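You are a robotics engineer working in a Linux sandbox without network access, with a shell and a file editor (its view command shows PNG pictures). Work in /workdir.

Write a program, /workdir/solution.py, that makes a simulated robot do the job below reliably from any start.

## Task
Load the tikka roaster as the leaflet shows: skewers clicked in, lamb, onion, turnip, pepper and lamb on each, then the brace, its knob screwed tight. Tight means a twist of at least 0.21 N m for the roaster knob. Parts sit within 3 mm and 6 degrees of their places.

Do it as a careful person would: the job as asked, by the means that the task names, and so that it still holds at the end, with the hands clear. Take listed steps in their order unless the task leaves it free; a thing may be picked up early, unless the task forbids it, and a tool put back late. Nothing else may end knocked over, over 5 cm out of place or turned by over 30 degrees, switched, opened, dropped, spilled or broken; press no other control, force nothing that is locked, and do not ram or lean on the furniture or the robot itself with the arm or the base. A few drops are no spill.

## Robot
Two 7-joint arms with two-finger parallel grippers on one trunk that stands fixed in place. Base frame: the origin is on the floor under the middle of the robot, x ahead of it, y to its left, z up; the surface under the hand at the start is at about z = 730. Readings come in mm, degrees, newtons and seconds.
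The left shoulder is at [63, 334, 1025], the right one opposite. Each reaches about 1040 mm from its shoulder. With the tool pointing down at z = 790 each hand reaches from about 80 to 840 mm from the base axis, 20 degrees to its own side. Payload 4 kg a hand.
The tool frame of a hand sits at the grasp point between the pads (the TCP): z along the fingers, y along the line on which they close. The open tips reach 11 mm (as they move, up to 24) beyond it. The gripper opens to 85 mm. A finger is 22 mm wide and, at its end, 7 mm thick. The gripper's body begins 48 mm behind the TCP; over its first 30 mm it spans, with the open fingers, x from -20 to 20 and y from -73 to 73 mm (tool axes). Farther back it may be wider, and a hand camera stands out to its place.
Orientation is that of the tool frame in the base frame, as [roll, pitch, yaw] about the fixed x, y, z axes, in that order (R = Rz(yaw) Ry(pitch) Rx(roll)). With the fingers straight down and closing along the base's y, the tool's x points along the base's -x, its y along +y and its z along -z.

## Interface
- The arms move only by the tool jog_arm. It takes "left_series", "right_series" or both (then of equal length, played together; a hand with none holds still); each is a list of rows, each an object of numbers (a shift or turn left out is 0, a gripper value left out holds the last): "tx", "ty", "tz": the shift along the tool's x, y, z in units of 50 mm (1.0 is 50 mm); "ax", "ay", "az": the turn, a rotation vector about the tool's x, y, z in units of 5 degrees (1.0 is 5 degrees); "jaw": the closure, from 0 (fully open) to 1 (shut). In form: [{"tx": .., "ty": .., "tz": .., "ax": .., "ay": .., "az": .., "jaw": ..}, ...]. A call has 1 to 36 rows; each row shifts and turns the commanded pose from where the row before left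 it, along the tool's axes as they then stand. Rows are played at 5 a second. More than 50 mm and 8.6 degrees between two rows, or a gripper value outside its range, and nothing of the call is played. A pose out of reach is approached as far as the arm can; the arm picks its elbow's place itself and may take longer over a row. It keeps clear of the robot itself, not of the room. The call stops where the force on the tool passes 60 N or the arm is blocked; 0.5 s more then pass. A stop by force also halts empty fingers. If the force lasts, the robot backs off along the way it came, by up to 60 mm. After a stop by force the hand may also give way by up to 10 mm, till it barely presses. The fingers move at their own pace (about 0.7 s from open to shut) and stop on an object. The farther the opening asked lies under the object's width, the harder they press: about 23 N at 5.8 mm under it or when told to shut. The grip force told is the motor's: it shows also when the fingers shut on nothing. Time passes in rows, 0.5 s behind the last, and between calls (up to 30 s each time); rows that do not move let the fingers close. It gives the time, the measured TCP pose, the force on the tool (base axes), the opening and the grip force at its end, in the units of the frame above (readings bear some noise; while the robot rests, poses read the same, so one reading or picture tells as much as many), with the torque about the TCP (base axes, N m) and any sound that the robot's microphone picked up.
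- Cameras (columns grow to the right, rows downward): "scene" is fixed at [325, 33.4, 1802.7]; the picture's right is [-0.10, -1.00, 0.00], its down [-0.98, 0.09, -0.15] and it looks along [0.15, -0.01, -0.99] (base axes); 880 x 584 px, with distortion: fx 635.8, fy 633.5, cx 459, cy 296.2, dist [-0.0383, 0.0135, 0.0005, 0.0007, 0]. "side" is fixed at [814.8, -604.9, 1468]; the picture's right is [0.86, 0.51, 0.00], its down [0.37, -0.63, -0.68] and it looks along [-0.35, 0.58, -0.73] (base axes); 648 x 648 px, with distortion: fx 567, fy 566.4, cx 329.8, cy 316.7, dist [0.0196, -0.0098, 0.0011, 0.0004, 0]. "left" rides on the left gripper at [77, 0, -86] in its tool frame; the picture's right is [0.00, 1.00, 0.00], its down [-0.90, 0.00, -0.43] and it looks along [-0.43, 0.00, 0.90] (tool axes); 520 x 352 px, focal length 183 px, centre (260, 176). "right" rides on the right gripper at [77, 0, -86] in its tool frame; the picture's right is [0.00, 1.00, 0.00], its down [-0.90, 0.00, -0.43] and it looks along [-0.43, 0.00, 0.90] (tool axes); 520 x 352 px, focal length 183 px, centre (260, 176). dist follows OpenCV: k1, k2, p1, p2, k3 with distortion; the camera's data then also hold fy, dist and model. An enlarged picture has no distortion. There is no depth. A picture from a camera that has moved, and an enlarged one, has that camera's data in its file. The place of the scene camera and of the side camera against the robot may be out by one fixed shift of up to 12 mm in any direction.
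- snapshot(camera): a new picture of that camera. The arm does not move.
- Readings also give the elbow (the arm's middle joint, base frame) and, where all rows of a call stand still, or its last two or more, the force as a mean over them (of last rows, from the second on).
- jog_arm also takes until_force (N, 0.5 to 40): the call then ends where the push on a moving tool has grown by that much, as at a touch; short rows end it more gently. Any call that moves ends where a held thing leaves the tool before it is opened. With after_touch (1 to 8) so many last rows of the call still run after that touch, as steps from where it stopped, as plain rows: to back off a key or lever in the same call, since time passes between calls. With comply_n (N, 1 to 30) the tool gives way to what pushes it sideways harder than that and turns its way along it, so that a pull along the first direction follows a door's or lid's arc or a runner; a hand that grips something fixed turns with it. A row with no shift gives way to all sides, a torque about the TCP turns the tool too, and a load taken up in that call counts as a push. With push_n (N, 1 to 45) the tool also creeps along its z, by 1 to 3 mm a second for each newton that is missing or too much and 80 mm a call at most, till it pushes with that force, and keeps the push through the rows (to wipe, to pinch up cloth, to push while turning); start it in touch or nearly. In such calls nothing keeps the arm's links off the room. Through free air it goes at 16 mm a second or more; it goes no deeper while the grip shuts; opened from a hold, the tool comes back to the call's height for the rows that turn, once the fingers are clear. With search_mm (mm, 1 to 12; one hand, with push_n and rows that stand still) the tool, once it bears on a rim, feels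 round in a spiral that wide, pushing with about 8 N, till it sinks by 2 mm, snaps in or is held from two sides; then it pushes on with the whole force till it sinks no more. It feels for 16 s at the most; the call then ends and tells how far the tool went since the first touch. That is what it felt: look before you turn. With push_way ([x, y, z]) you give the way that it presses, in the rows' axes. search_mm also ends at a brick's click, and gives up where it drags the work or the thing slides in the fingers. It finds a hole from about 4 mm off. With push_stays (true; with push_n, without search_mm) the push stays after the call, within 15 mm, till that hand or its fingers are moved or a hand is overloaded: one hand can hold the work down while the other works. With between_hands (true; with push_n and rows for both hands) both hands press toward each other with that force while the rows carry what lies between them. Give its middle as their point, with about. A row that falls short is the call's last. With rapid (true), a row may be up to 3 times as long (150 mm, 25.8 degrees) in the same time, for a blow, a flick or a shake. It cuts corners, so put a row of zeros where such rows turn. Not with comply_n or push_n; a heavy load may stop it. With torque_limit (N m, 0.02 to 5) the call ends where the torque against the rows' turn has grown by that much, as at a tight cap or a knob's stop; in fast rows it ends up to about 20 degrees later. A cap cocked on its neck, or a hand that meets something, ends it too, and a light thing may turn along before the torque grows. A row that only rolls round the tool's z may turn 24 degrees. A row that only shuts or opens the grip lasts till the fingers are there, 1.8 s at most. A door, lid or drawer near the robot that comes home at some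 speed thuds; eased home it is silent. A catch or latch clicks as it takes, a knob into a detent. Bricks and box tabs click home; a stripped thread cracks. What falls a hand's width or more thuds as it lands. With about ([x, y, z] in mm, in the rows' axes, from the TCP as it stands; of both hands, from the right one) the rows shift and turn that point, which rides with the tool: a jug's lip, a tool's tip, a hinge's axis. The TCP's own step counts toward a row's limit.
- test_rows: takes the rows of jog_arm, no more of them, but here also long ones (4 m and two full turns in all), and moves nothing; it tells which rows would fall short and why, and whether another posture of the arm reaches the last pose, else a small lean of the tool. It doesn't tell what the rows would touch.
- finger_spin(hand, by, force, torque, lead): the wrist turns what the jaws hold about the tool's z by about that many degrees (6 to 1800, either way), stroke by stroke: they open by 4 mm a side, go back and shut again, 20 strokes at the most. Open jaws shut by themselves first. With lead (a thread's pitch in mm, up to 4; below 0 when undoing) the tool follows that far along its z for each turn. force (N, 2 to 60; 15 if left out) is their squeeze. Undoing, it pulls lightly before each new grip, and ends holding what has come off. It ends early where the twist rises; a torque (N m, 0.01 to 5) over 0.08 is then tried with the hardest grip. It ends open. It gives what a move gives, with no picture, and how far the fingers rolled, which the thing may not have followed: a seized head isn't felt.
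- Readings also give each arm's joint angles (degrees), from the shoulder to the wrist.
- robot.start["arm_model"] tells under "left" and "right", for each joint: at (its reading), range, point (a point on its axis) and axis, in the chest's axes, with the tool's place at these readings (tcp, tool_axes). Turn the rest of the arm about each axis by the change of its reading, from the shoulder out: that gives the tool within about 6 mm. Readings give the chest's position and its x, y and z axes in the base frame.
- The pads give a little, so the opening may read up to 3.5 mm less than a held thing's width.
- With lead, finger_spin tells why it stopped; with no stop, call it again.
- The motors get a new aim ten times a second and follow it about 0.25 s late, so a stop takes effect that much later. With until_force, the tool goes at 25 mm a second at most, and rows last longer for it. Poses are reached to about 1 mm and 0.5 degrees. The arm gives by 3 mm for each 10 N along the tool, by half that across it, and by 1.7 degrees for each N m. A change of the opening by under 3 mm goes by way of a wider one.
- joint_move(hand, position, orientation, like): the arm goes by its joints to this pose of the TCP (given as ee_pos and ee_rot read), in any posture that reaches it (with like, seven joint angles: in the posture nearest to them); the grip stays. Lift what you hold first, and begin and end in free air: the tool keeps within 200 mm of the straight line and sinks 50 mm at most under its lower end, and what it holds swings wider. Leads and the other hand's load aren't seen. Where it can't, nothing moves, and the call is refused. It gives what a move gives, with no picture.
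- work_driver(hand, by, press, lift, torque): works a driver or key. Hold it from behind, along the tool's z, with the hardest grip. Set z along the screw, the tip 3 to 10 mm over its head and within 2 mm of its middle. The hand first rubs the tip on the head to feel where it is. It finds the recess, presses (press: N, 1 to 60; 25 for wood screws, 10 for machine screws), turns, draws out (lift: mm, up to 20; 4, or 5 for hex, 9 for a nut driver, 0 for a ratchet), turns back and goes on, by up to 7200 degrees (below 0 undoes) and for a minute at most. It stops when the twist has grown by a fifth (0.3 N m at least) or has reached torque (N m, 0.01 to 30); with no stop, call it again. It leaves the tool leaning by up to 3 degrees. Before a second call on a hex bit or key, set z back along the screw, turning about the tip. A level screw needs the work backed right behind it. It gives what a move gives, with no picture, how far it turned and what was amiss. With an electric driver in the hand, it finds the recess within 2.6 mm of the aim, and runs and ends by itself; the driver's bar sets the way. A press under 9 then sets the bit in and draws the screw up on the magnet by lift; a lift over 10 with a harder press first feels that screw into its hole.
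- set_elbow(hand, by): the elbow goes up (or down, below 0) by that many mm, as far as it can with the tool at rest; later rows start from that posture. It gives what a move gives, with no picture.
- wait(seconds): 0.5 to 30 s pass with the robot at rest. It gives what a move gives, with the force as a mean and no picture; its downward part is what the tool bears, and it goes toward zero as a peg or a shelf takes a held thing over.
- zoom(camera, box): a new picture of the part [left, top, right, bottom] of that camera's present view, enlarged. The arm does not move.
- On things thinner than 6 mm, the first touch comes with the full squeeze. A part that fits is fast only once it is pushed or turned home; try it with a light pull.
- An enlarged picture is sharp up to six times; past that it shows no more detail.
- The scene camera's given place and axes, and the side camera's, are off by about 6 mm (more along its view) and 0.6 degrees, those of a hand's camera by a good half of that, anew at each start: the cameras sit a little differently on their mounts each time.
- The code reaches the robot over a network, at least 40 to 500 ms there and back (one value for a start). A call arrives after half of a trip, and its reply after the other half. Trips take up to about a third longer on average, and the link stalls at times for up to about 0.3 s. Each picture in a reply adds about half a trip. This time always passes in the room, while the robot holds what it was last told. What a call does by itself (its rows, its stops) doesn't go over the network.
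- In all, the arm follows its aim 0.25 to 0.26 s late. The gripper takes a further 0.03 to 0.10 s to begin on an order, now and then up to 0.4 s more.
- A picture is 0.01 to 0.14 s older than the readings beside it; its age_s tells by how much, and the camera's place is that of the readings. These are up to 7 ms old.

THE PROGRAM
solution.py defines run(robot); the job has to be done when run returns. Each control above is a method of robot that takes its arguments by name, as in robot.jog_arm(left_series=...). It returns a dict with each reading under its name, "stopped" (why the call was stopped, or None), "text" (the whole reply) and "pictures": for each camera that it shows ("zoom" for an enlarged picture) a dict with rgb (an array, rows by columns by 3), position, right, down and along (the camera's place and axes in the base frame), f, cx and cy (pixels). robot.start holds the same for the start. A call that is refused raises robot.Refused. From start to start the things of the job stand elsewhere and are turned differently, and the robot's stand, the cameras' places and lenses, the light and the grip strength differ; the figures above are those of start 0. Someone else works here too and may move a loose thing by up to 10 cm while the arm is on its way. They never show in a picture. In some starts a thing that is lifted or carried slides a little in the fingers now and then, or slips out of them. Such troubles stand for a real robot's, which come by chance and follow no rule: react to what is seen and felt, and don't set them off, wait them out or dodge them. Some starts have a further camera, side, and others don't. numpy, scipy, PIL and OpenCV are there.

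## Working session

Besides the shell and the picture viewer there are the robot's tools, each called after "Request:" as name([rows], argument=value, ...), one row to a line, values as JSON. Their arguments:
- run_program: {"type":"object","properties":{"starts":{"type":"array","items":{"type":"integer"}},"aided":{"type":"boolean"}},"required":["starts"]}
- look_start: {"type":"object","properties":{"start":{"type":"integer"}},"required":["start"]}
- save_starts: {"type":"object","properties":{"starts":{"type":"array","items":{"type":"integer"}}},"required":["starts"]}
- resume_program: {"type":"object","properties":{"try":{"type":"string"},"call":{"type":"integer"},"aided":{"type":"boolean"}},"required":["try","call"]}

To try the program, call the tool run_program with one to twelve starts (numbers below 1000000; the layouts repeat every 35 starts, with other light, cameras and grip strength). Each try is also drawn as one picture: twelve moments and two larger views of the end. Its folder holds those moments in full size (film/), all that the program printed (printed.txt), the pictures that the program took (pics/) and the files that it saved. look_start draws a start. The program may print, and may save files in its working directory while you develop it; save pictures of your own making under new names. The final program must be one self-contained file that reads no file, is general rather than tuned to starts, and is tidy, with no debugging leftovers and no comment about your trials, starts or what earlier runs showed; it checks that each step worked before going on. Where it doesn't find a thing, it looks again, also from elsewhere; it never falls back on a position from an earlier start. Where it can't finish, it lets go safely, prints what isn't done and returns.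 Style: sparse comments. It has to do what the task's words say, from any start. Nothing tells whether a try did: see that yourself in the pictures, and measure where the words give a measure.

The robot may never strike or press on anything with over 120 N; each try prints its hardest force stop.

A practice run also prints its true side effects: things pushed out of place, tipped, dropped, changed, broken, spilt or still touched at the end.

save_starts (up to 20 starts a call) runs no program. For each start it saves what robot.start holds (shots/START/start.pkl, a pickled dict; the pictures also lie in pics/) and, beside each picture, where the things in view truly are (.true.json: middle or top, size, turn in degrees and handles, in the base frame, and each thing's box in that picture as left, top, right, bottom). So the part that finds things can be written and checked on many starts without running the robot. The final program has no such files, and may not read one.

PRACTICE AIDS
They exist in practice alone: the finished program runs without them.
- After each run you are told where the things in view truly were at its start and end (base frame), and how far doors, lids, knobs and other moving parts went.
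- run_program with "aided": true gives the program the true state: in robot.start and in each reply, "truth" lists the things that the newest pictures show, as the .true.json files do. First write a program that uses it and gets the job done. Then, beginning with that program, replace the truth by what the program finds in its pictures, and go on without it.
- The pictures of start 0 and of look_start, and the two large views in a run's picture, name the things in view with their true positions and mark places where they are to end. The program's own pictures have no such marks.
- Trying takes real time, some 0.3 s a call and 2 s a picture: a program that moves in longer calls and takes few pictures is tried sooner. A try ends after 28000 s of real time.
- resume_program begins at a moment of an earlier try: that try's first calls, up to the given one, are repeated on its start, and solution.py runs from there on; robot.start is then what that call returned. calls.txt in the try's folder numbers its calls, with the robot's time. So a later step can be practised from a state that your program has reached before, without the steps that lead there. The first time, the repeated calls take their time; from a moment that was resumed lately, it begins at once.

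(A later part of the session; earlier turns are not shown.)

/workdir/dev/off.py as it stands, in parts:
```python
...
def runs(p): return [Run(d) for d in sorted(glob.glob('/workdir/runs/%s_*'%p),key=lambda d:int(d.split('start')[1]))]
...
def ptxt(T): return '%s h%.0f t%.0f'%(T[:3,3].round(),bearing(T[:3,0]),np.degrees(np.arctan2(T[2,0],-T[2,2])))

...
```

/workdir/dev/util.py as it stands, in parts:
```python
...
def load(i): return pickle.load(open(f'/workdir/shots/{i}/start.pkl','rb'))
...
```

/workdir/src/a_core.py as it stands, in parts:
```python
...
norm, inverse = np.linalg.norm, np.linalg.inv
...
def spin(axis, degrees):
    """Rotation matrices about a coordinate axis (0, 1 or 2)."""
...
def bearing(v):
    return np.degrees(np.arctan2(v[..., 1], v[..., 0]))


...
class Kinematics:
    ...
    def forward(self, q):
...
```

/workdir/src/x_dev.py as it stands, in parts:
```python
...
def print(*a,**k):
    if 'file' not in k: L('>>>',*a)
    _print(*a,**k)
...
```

View /workdir/v/a.png

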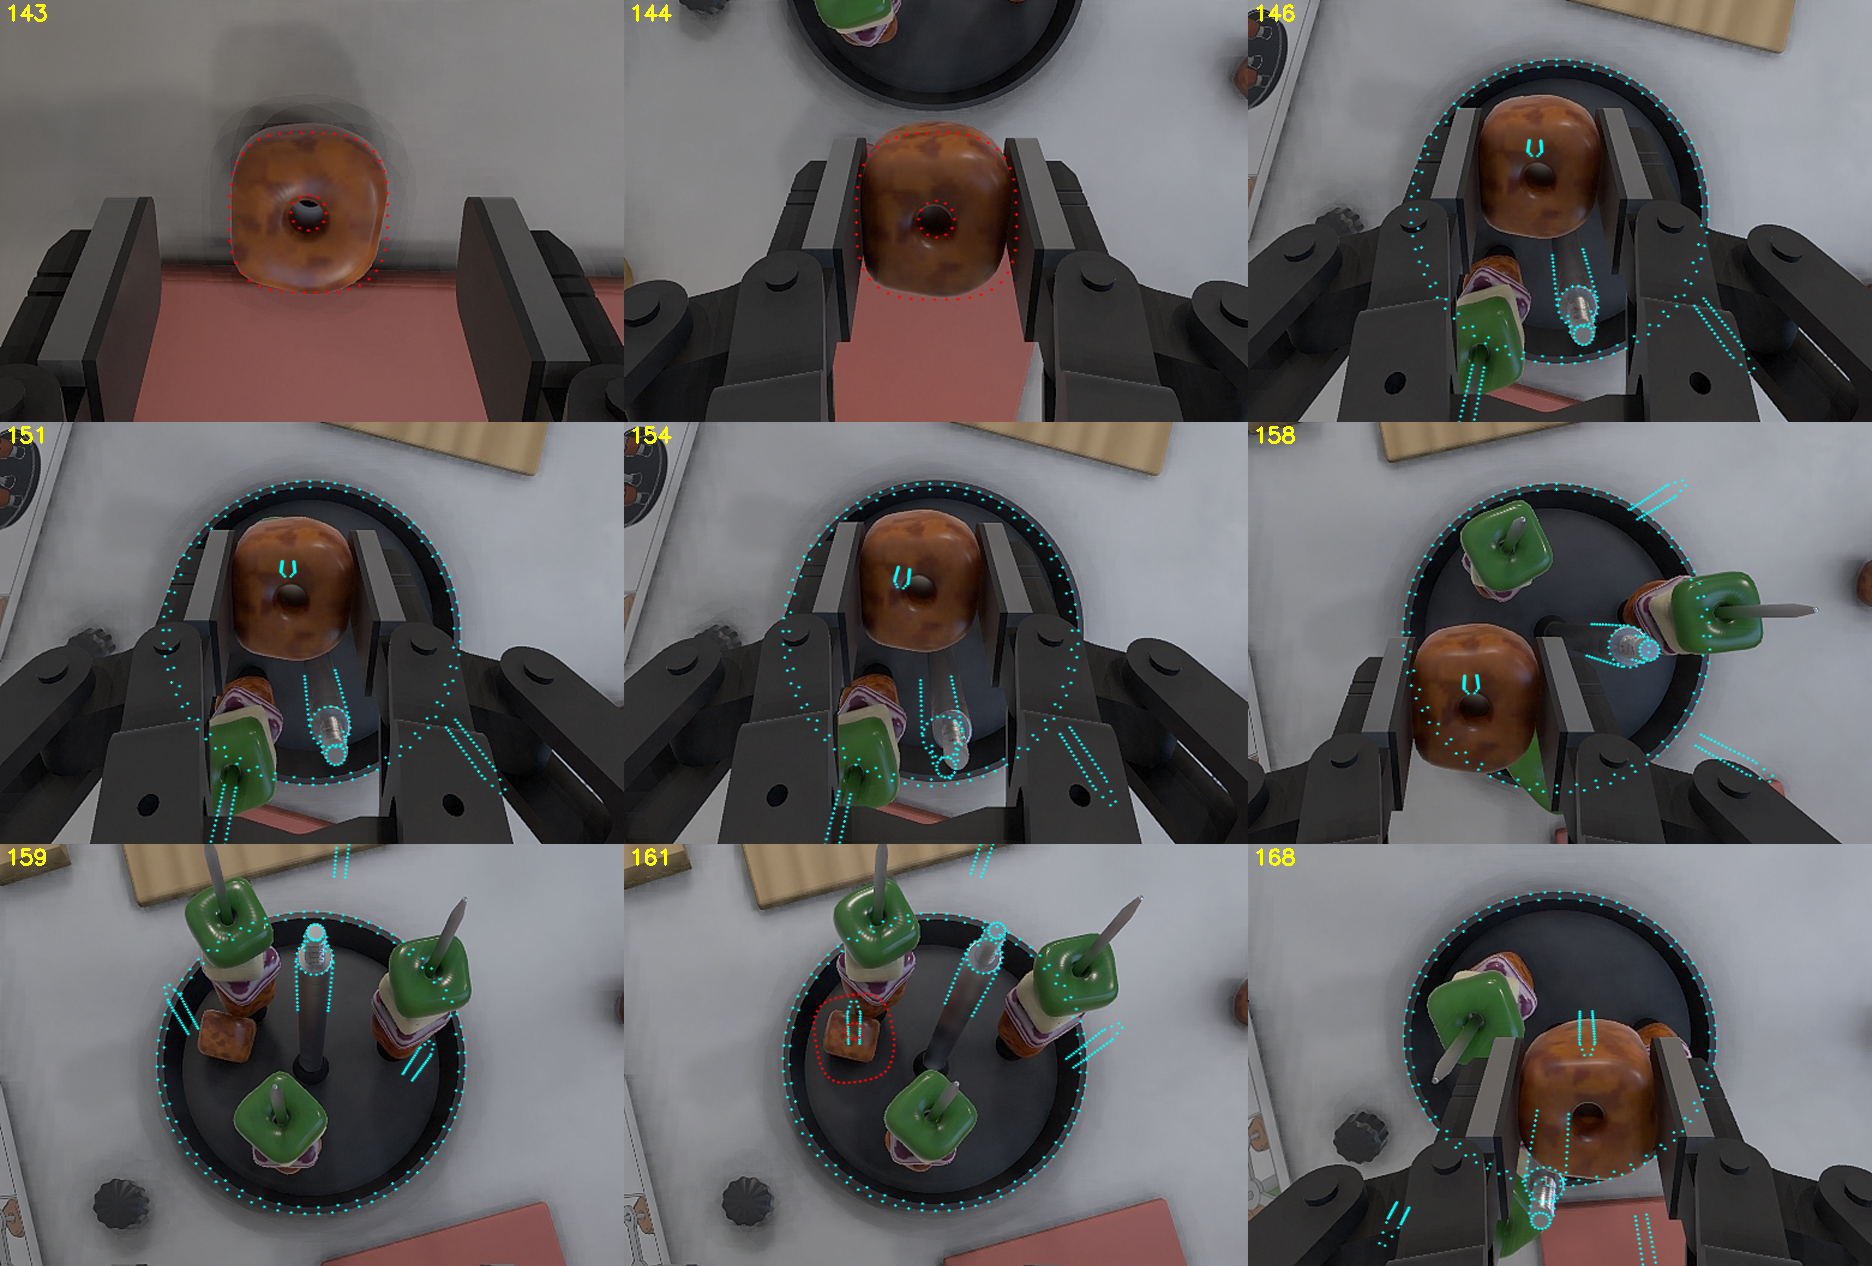

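```bash
cd /workdir/dev; export OMP_NUM_THREADS=1 OPENBLAS_NUM_THREADS=1; cat > s24.py <<'E'
from off import *
from collections import Counter
# wrist flips and elbow drift
R=runs('018')+runs('019'); n=0
for r in R:
    last={}
    for c in r.CALLS:
        i,h,ctl,k,rd=c
        if h+'_joint angles' not in rd or ctl in('zoom','snapshot'): continue
        q=np.array(rd[h+'_joint angles'])
        if h in last and ctl=='jog_arm':
            n+=1
            if q[5]<14 and last[h][5]>=14 or abs(q-last[h])[[0,2]].max()>45: print(r.name,i,rd['t'],h[0],ptxt(k['tool']),last[h].round(),q.round())
        last[h]=q
print(n)
T=[]
for s in range(35):
    for t in json.load(open(glob.glob('/workdir/shots/%d/**/*scene.true.json'%s,recursive=True)[0])) if 0 else []: pass
E
python s24.py; ls ../shots/3 ../shots/3/pics; python - <<'E'
import json,glob
f=glob.glob('/workdir/shots/3/pics/*scene*true*')[0]; d=json.load(open(f)); print(str(d)[:700])
E
```

```text
1 140 286.6 l [652. 424. 766.] h-133 t-40 [ 22.  53.  25. 104.  79.  14.  46.] [ 23.  54.  26. 104.  80.  13.  44.]
1 303 616.0 r [501.  65. 824.] h72 t40 [ 23.  32.  -8. 106. -65.  24. 100.] [ 14.  45. -23. 109. -92.  11. 135.]
26 232 446.7 r [376.  -8. 805.] h87 t30 [-46.  43. -93. 118.  31.  45.  29.] [ -3.  45. -45. 123.  49.   7.  10.]
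26 238 458.7 r [ 372. -110.  976.] h87 t30 [  6.  48. -31. 124.  51.  -4.  12.] [-46.  43. -93. 118.  31.  44.  29.]
26 501 914.7 l [577. 300. 772.] h-6 t22 [ 19.  39.  24. 115. -72.  17.  71.] [ 14.  41.  17. 116. -81.  12.  81.]
29 171 285.7 l [720. 429. 757.] h33 t30 [  6.  53.  12.  89.  26.  14. -57.] [  6.  54.  13.  89.  25.  13. -58.]
29 518 808.8 l [566. 357. 813.] h8 t22 [ 18.  35.  27. 117. -56.  14.  44.] [ 16.  36.  24. 117. -56.  13.  47.]
29 523 818.2 l [564. 358. 974.] h10 t22 [  1.  40.   4. 118. -62.   0.  55.] [ 42.  24.  59. 106. -32.  42.  22.]
4 205 337.2 l [726. 400. 761.] h7 t30 [  5.  50.  19.  93. -58.  15.  50.] [  3.  52.  14.  93. -60.  11.  53.]
4 387 622.3 r [393.  79. 762.] h47 t22 [ 37.  42. -22. 112.  74.  17. -74.] [ 41.  44. -16. 113.  82.  13. -83.]
5 236 401.1 r [ 659. -238.  815.] h19 t30 [-28.  36. -54.  93.  43.  38. -22.] [-12.  45. -27. 104.  66.  12. -47.]
5 244 414.2 r [ 652. -237.  976.] h19 t30 [  1.  47.  -6. 105.  68.  -4. -54.] [-29.  36. -55.  95.  45.  38. -24.]
5 552 901.5 r [348.  94. 762.] h62 t22 [ 34.  43. -29. 115.  79.  16. -66.] [ 37.  45. -24. 116.  92.  12. -79.]
6 263 522.8 r [408.   4. 807.] h77 t30 [-21.  39. -80. 110.  39.  39.   4.] [  4.  43. -38. 121.  59.   3. -10.]
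6 271 538.3 r [411.   2. 977.] h77 t30 [ 20.  45. -14. 123.  58. -14. -11.] [-21.  40. -81. 109.  40.  40.   3.]
6 366 738.0 r [ 578. -235.  976.] h18 t30 [ -20.   51.  -40.  120.  124.   26. -103.] [  37.   19.   39.  110.  141.  -31. -136.]
11 436 690.4 r [356. -42. 806.] h85 t22 [ -3.  42. -47. 126.  54.  15.   1.] [ -1.  40. -45. 126.  54.  14.  -1.]
11 441 700.0 r [356. -44. 978.] h85 t22 [ 10.  44. -28. 127.  60.   1.  -4.] [-26.  35. -85. 112.  32.  48.  15.]
11 530 823.4 l [537. 363. 793.] h4 t22 [ 18.  34.  30. 122. -75.  17.  71.] [ 13.  36.  24. 123. -89.  13.  86.]
14 256 404.6 l [425.  60. 806.] h-66 t22 [ 43.  13.  19. 110. -27.  43.  59.] [ 24.  33.  -3. 123. -59.  14.  96.]
19 201 356.2 l [631. 437. 804.] h41 t40 [  4.  24.   2. 104.  53.  32. -85.] [  38.   56.   54.  113.   73.  -12. -128.]
19 208 369.4 l [632. 440. 977.] h41 t40 [  39.   66.   57.  112.   62.  -18. -124.] [  5.  24.   3. 103.  53.  32. -85.]
31 270 474.1 l [ 370. -165.  804.] h-64 t30 [  5.  23. -62. 114.  39.  28. -26.] [ 49.  41. -10. 109.  66.   2. -56.]
31 277 485.9 l [326. -76. 978.] h-64 t30 [ 63.  47.  12. 110.  61. -14. -57.] [  6.  22. -62. 115.  39.  28. -27.]
9227
../shots/3:
pics
start.pkl

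../shots/3/pics:
000_left.json
000_left.png
000_left.true.json
000_right.json
000_right.png
000_right.true.json
000_scene.json
000_scene.png
000_scene.true.json
000_side.json
000_side.png
000_side.true.json
{'time_s': 0.0, 'things': [{'name': 'roaster base', 'centre': [557.0, 74.0, 815.0], 'size': [192.0, 192.0, 170.0], 'yaw': -93.0, 'tilt': 0, 'foot_top_z': [730.0, 900.0], 'box': [408, 242, 504, 336]}, {'name': 'pierced lamb piece', 'centre': [580.0, 357.0, 752.0], 'size': [34.0, 33.0, 26.0], 'yaw': -140.0, 'tilt': 0, 'foot_top_z': [739.0, 765.0], 'box': [326, 210, 345, 229]}, {'name': 'pierced lamb piece', 'centre': [675.0, 434.0, 743.0], 'size': [34.0, 33.0, 26.0], 'yaw': 80.0, 'tilt': 0, 'foot_top_z': [730.0, 756.0], 'box': [316, 158, 335, 178]}, {'name': 'pierced lamb piece', 'centre': [340.0, 348.0, 743.0], 'size': [34.0, 33.0, 26.0], 'yaw': 127.0, 'tilt': 0, 'foot_top_z': [730.0, 756.0],
```

```bash
cd /workdir/dev; export OMP_NUM_THREADS=1 OPENBLAS_NUM_THREADS=1; cat > s25.py <<'E'
from off import *
R=runs('018')+runs('019'); D=[]
def swivel(K,q):
    e,w,T=K.forward(q); w=w-K.shoulder; e=e-K.shoulder; d=norm(w)
    aim=spin(2,bearing(w))@spin(1,np.degrees(np.arccos(w[2]/d))); l=e@aim
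    return np.degrees(np.arctan2(-l[1],-l[0])),w
for r in R:
    last={}
    for c in r.CALLS:
        i,h,ctl,k,rd=c
        if h+'_joint angles' not in rd or ctl in('zoom','snapshot'): continue
        q=np.array(rd[h+'_joint angles']); K=Kinematics(1 if h=='left' else -1,[0,0,1024.7])
        if h in last and ctl=='jog_arm':
            s0,w0=swivel(K,last[h]); s1,w1=swivel(K,q)
            D.append((K.side,s0*K.side,s1*K.side,len(k[h+'_series']),norm(w1-w0),*w1,*q,*last[h]))
        last[h]=q
D=np.array(D); np.save('/tmp/D.npy',D)
big=D[D[:,4]>100]; print(len(big))
for lo in range(-70,70,10):
    m=(big[:,1]>=lo)&(big[:,1]<lo+10)
    if m.sum(): print(lo,m.sum(),np.percentile(big[m,2]-big[m,1],[2,15,50,85,98]).round())
m=abs(D[:,2]-D[:,1])>14
for d in D[m][:45]: print(d[0],d[1:5].round(),d[5:8].round(),d[15:].round(),d[8:15].round())
import json,glob
T=[]
for s in range(35):
    for t in json.load(open('/workdir/shots/%d/pics/000_scene.true.json'%s))['things']:
        if 'piece' in t['name'] and 2<t['tilt']<88: T.append((s,t['name'].split()[1],t['tilt'],t['centre'][2]))
print(T)
E
python s25.py
```

```text
1727
-70 4 [-1. -1. -0.  0.  0.]
-60 21 [-5. -1.  2.  7. 18.]
-50 77 [-9. -5. -0.  5. 11.]
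-40 133 [-9. -4.  0.  3. 10.]
-30 271 [-7. -2.  0.  3.  8.]
-20 471 [-7. -2. -0.  3.  7.]
-10 360 [-7. -3. -0.  3.  7.]
0 174 [-9. -3. -0.  4. 12.]
10 115 [-10.  -4.  -1.   4.  16.]
20 64 [-12.  -7.  -1.   4.  19.]
30 30 [-21. -16.  -1.   1.   2.]
40 6 [-13.  -6.  -2.   1.   2.]
50 1 [-49. -49. -49. -49. -49.]
1.0 [ 22.   0.  10. 215.] [456. -47. 197.] [ 24.  54.  28. 105.  82.  12.  41.] [ 6. 28.  1. 96. 50. 41. 94.]
1.0 [-12.   8.  22.  42.] [ 427. -251.  234.] [ 18.  35. -20.  87.  12.  61.  37.] [ 40.  30.  15.  85.  -8.  66. -83.]
1.0 [ 24.  40.   7. 169.] [412. -49. 152.] [ 59.  19.  79. 130. -76.  55. 114.] [ 47.  42.  63. 108. -90.  61. 105.]
1.0 [ 38.  23.   5. 164.] [263.  23. 192.] [ 49.  38.  66. 105. -84.  62.  98.] [ 59.  19.  79. 130. -76.  55. 115.]
1.0 [  7.  -8.  11. 210.] [434. -68. 220.] [  16.   46.   10.  110.   76.   16. -120.] [ -3.  25. -17.  98.  42.  45. -75.]
1.0 [ 17.  31.  11. 222.] [616. -15. 193.] [ 10.  66.  19.  66. -66.  17.  55.] [ 17.  52.  39.  58. -52.  43.  34.]
1.0 [ 24.  42.   7. 169.] [375. -60. 152.] [ 77.  18.  95. 135. -76.  52. 111.] [ 54.  42.  70. 114. -93.  61. 105.]
1.0 [ 39.  22.   5. 168.] [221.   7. 192.] [ 57.  36.  72. 111. -84.  60.  96.] [ 78.  16.  95. 136. -76.  50. 111.]
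1.0 [ 22.  41.   7. 173.] [374. -60. 151.] [ 78.  16.  95. 136. -76.  50. 111.] [ 54.  41.  68. 114. -93.  60. 105.]
1.0 [ 39.  22.   5. 163.] [221.   4. 190.] [ 57.  36.  72. 111. -85.  60.  97.] [ 78.  16.  94. 136. -77.  49. 112.]
1.0 [ 22.  41.   7. 171.] [375. -61. 153.] [ 78.  16.  94. 136. -77.  49. 112.] [ 54.  41.  68. 114. -92.  59. 104.]
1.0 [ 38.  20.   5. 162.] [224.   3. 191.] [ 57.  36.  71. 111. -84.  58.  97.] [ 78.  15.  92. 136. -76.  47. 110.]
1.0 [ 20.  39.   7. 167.] [373. -61. 154.] [ 78.  15.  92. 136. -76.  47. 110.] [ 54.  40.  67. 114. -92.  58. 105.]
1.0 [ 37.  17.   5. 166.] [222.   4. 190.] [ 56.  35.  70. 111. -84.  58.  97.] [ 78.  13.  91. 136. -75.  44. 109.]
1.0 [ 17.  39.   7. 168.] [373. -60. 152.] [ 78.  13.  91. 136. -75.  44. 109.] [ 53.  40.  67. 115. -92.  58. 105.]
1.0 [ 37.  16.   5. 163.] [220.   4. 188.] [ 56.  35.  70. 112. -84.  58.  97.] [ 78.  12.  90. 136. -76.  43. 110.]
-1.0 [-39. -53.  10. 240.] [322. 265. 213.] [ 22.  60. -46. 104.  54.  16.  10.] [ -7.  46. -81. 102.  34.  47.  25.]
-1.0 [-54. -31.   7. 197.] [315. 171.  43.] [-46.  43. -93. 118.  31.  45.  29.] [ -3.  45. -45. 123.  49.   7.  10.]
-1.0 [-23. -54.  11. 238.] [320.  68. 211.] [  6.  48. -31. 124.  51.  -4.  12.] [-46.  43. -93. 118.  31.  44.  29.]
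1.0 [  3.  24.  10. 212.] [378.  10. 241.] [  1.  40.   4. 118. -62.   0.  55.] [ 42.  24.  59. 106. -32.  42.  22.]
1.0 [ 11.  28.  10. 222.] [503.  50. 225.] [  2.  53.  13.  93. -60.  10.  53.] [ 20.  38.  44.  83. -41.  42.  28.]
-1.0 [-11. -26.  10. 217.] [261. 332. 235.] [ 41.  44. -15. 113.  83.  12. -84.] [ 16.  29. -53.  99.  40.  46. -38.]
-1.0 [ -4. -33.  10. 204.] [455.  41. 212.] [  1.  47.  -6. 105.  68.  -4. -54.] [-29.  36. -55.  95.  45.  38. -24.]
-1.0 [-17. -31.  10. 216.] [240. 326. 233.] [ 38.  45. -24. 115.  91.  13. -79.] [ 11.  30. -63. 103.  41.  45. -28.]
-1.0 [-45. -25.   6. 168.] [320. 185.  45.] [-21.  39. -80. 110.  39.  39.   4.] [  4.  43. -38. 121.  59.   3. -10.]
-1.0 [-10. -46.  11. 216.] [329. 187. 212.] [ 20.  45. -14. 123.  58. -14. -11.] [-21.  40. -81. 109.  40.  40.   3.]
-1.0 [-30.  13.  10. 220.] [365.  44. 222.] [ -20.   51.  -40.  120.  124.   26. -103.] [  37.   19.   39.  110.  141.  -31. -136.]
-1.0 [-19. -43.  10. 218.] [300. 176. 233.] [ 10.  44. -28. 127.  60.   1.  -4.] [-26.  35. -85. 112.  32.  48.  15.]
1.0 [-16.   5.  10. 224.] [ 317. -158.  240.] [ 10.  43. -24. 123. -63.  -3. 104.] [ 43.  13.  20. 110. -28.  44.  60.]
1.0 [  1.  43.   6. 165.] [414. -24.  25.] [  4.  24.   2. 104.  53.  32. -85.] [  38.   56.   54.  113.   73.  -12. -128.]
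1.0 [ 50.   1.  10. 211.] [422. -19. 190.] [  39.   66.   57.  112.   62.  -18. -124.] [  5.  24.   3. 103.  53.  32. -85.]
-1.0 [  4. -20.  22.  30.] [498. 401. 226.] [ 42.  50.   5.  53.  -3.  76. -58.] [ 31.  52. -24.  46.  19.  85.  72.]
1.0 [ 45.  31.  10. 215.] [366. -13. 203.] [  37.   61.   54.  122. -135.   46.  -70.] [  48.   30.   66.  112.  -71.   28. -122.]
1.0 [-24.  -6.   7. 193.] [ 244. -358.   46.] [  5.  23. -62. 114.  39.  28. -26.] [ 49.  41. -10. 109.  66.   2. -56.]
1.0 [  8. -23.  10. 232.] [ 208. -274.  217.] [ 63.  47.  12. 110.  61. -14. -57.] [  6.  22. -62. 115.  39.  28. -27.]
1.0 [-20.   3.  23.  40.] [ 481. -210.  233.] [  6.  40. -30.  80.  20.  66.  86.] [ 26.  34.   5.  78.  -3.  68. -37.]
[(2, 'turnip', 30, 747.0), (3, 'onion', 28, 744.0), (4, 'turnip', 23, 745.0), (5, 'lamb', 24, 747.0), (14, 'lamb', 21, 747.0), (14, 'turnip', 27, 745.0), (19, 'turnip', 27, 746.0), (20, 'onion', 36, 745.0), (22, 'onion', 28, 745.0), (22, 'lamb', 59, 748.0), (23, 'lamb', 24, 747.0), (28, 'onion', 25, 744.0), (30, 'turnip', 26, 746.0)]
```

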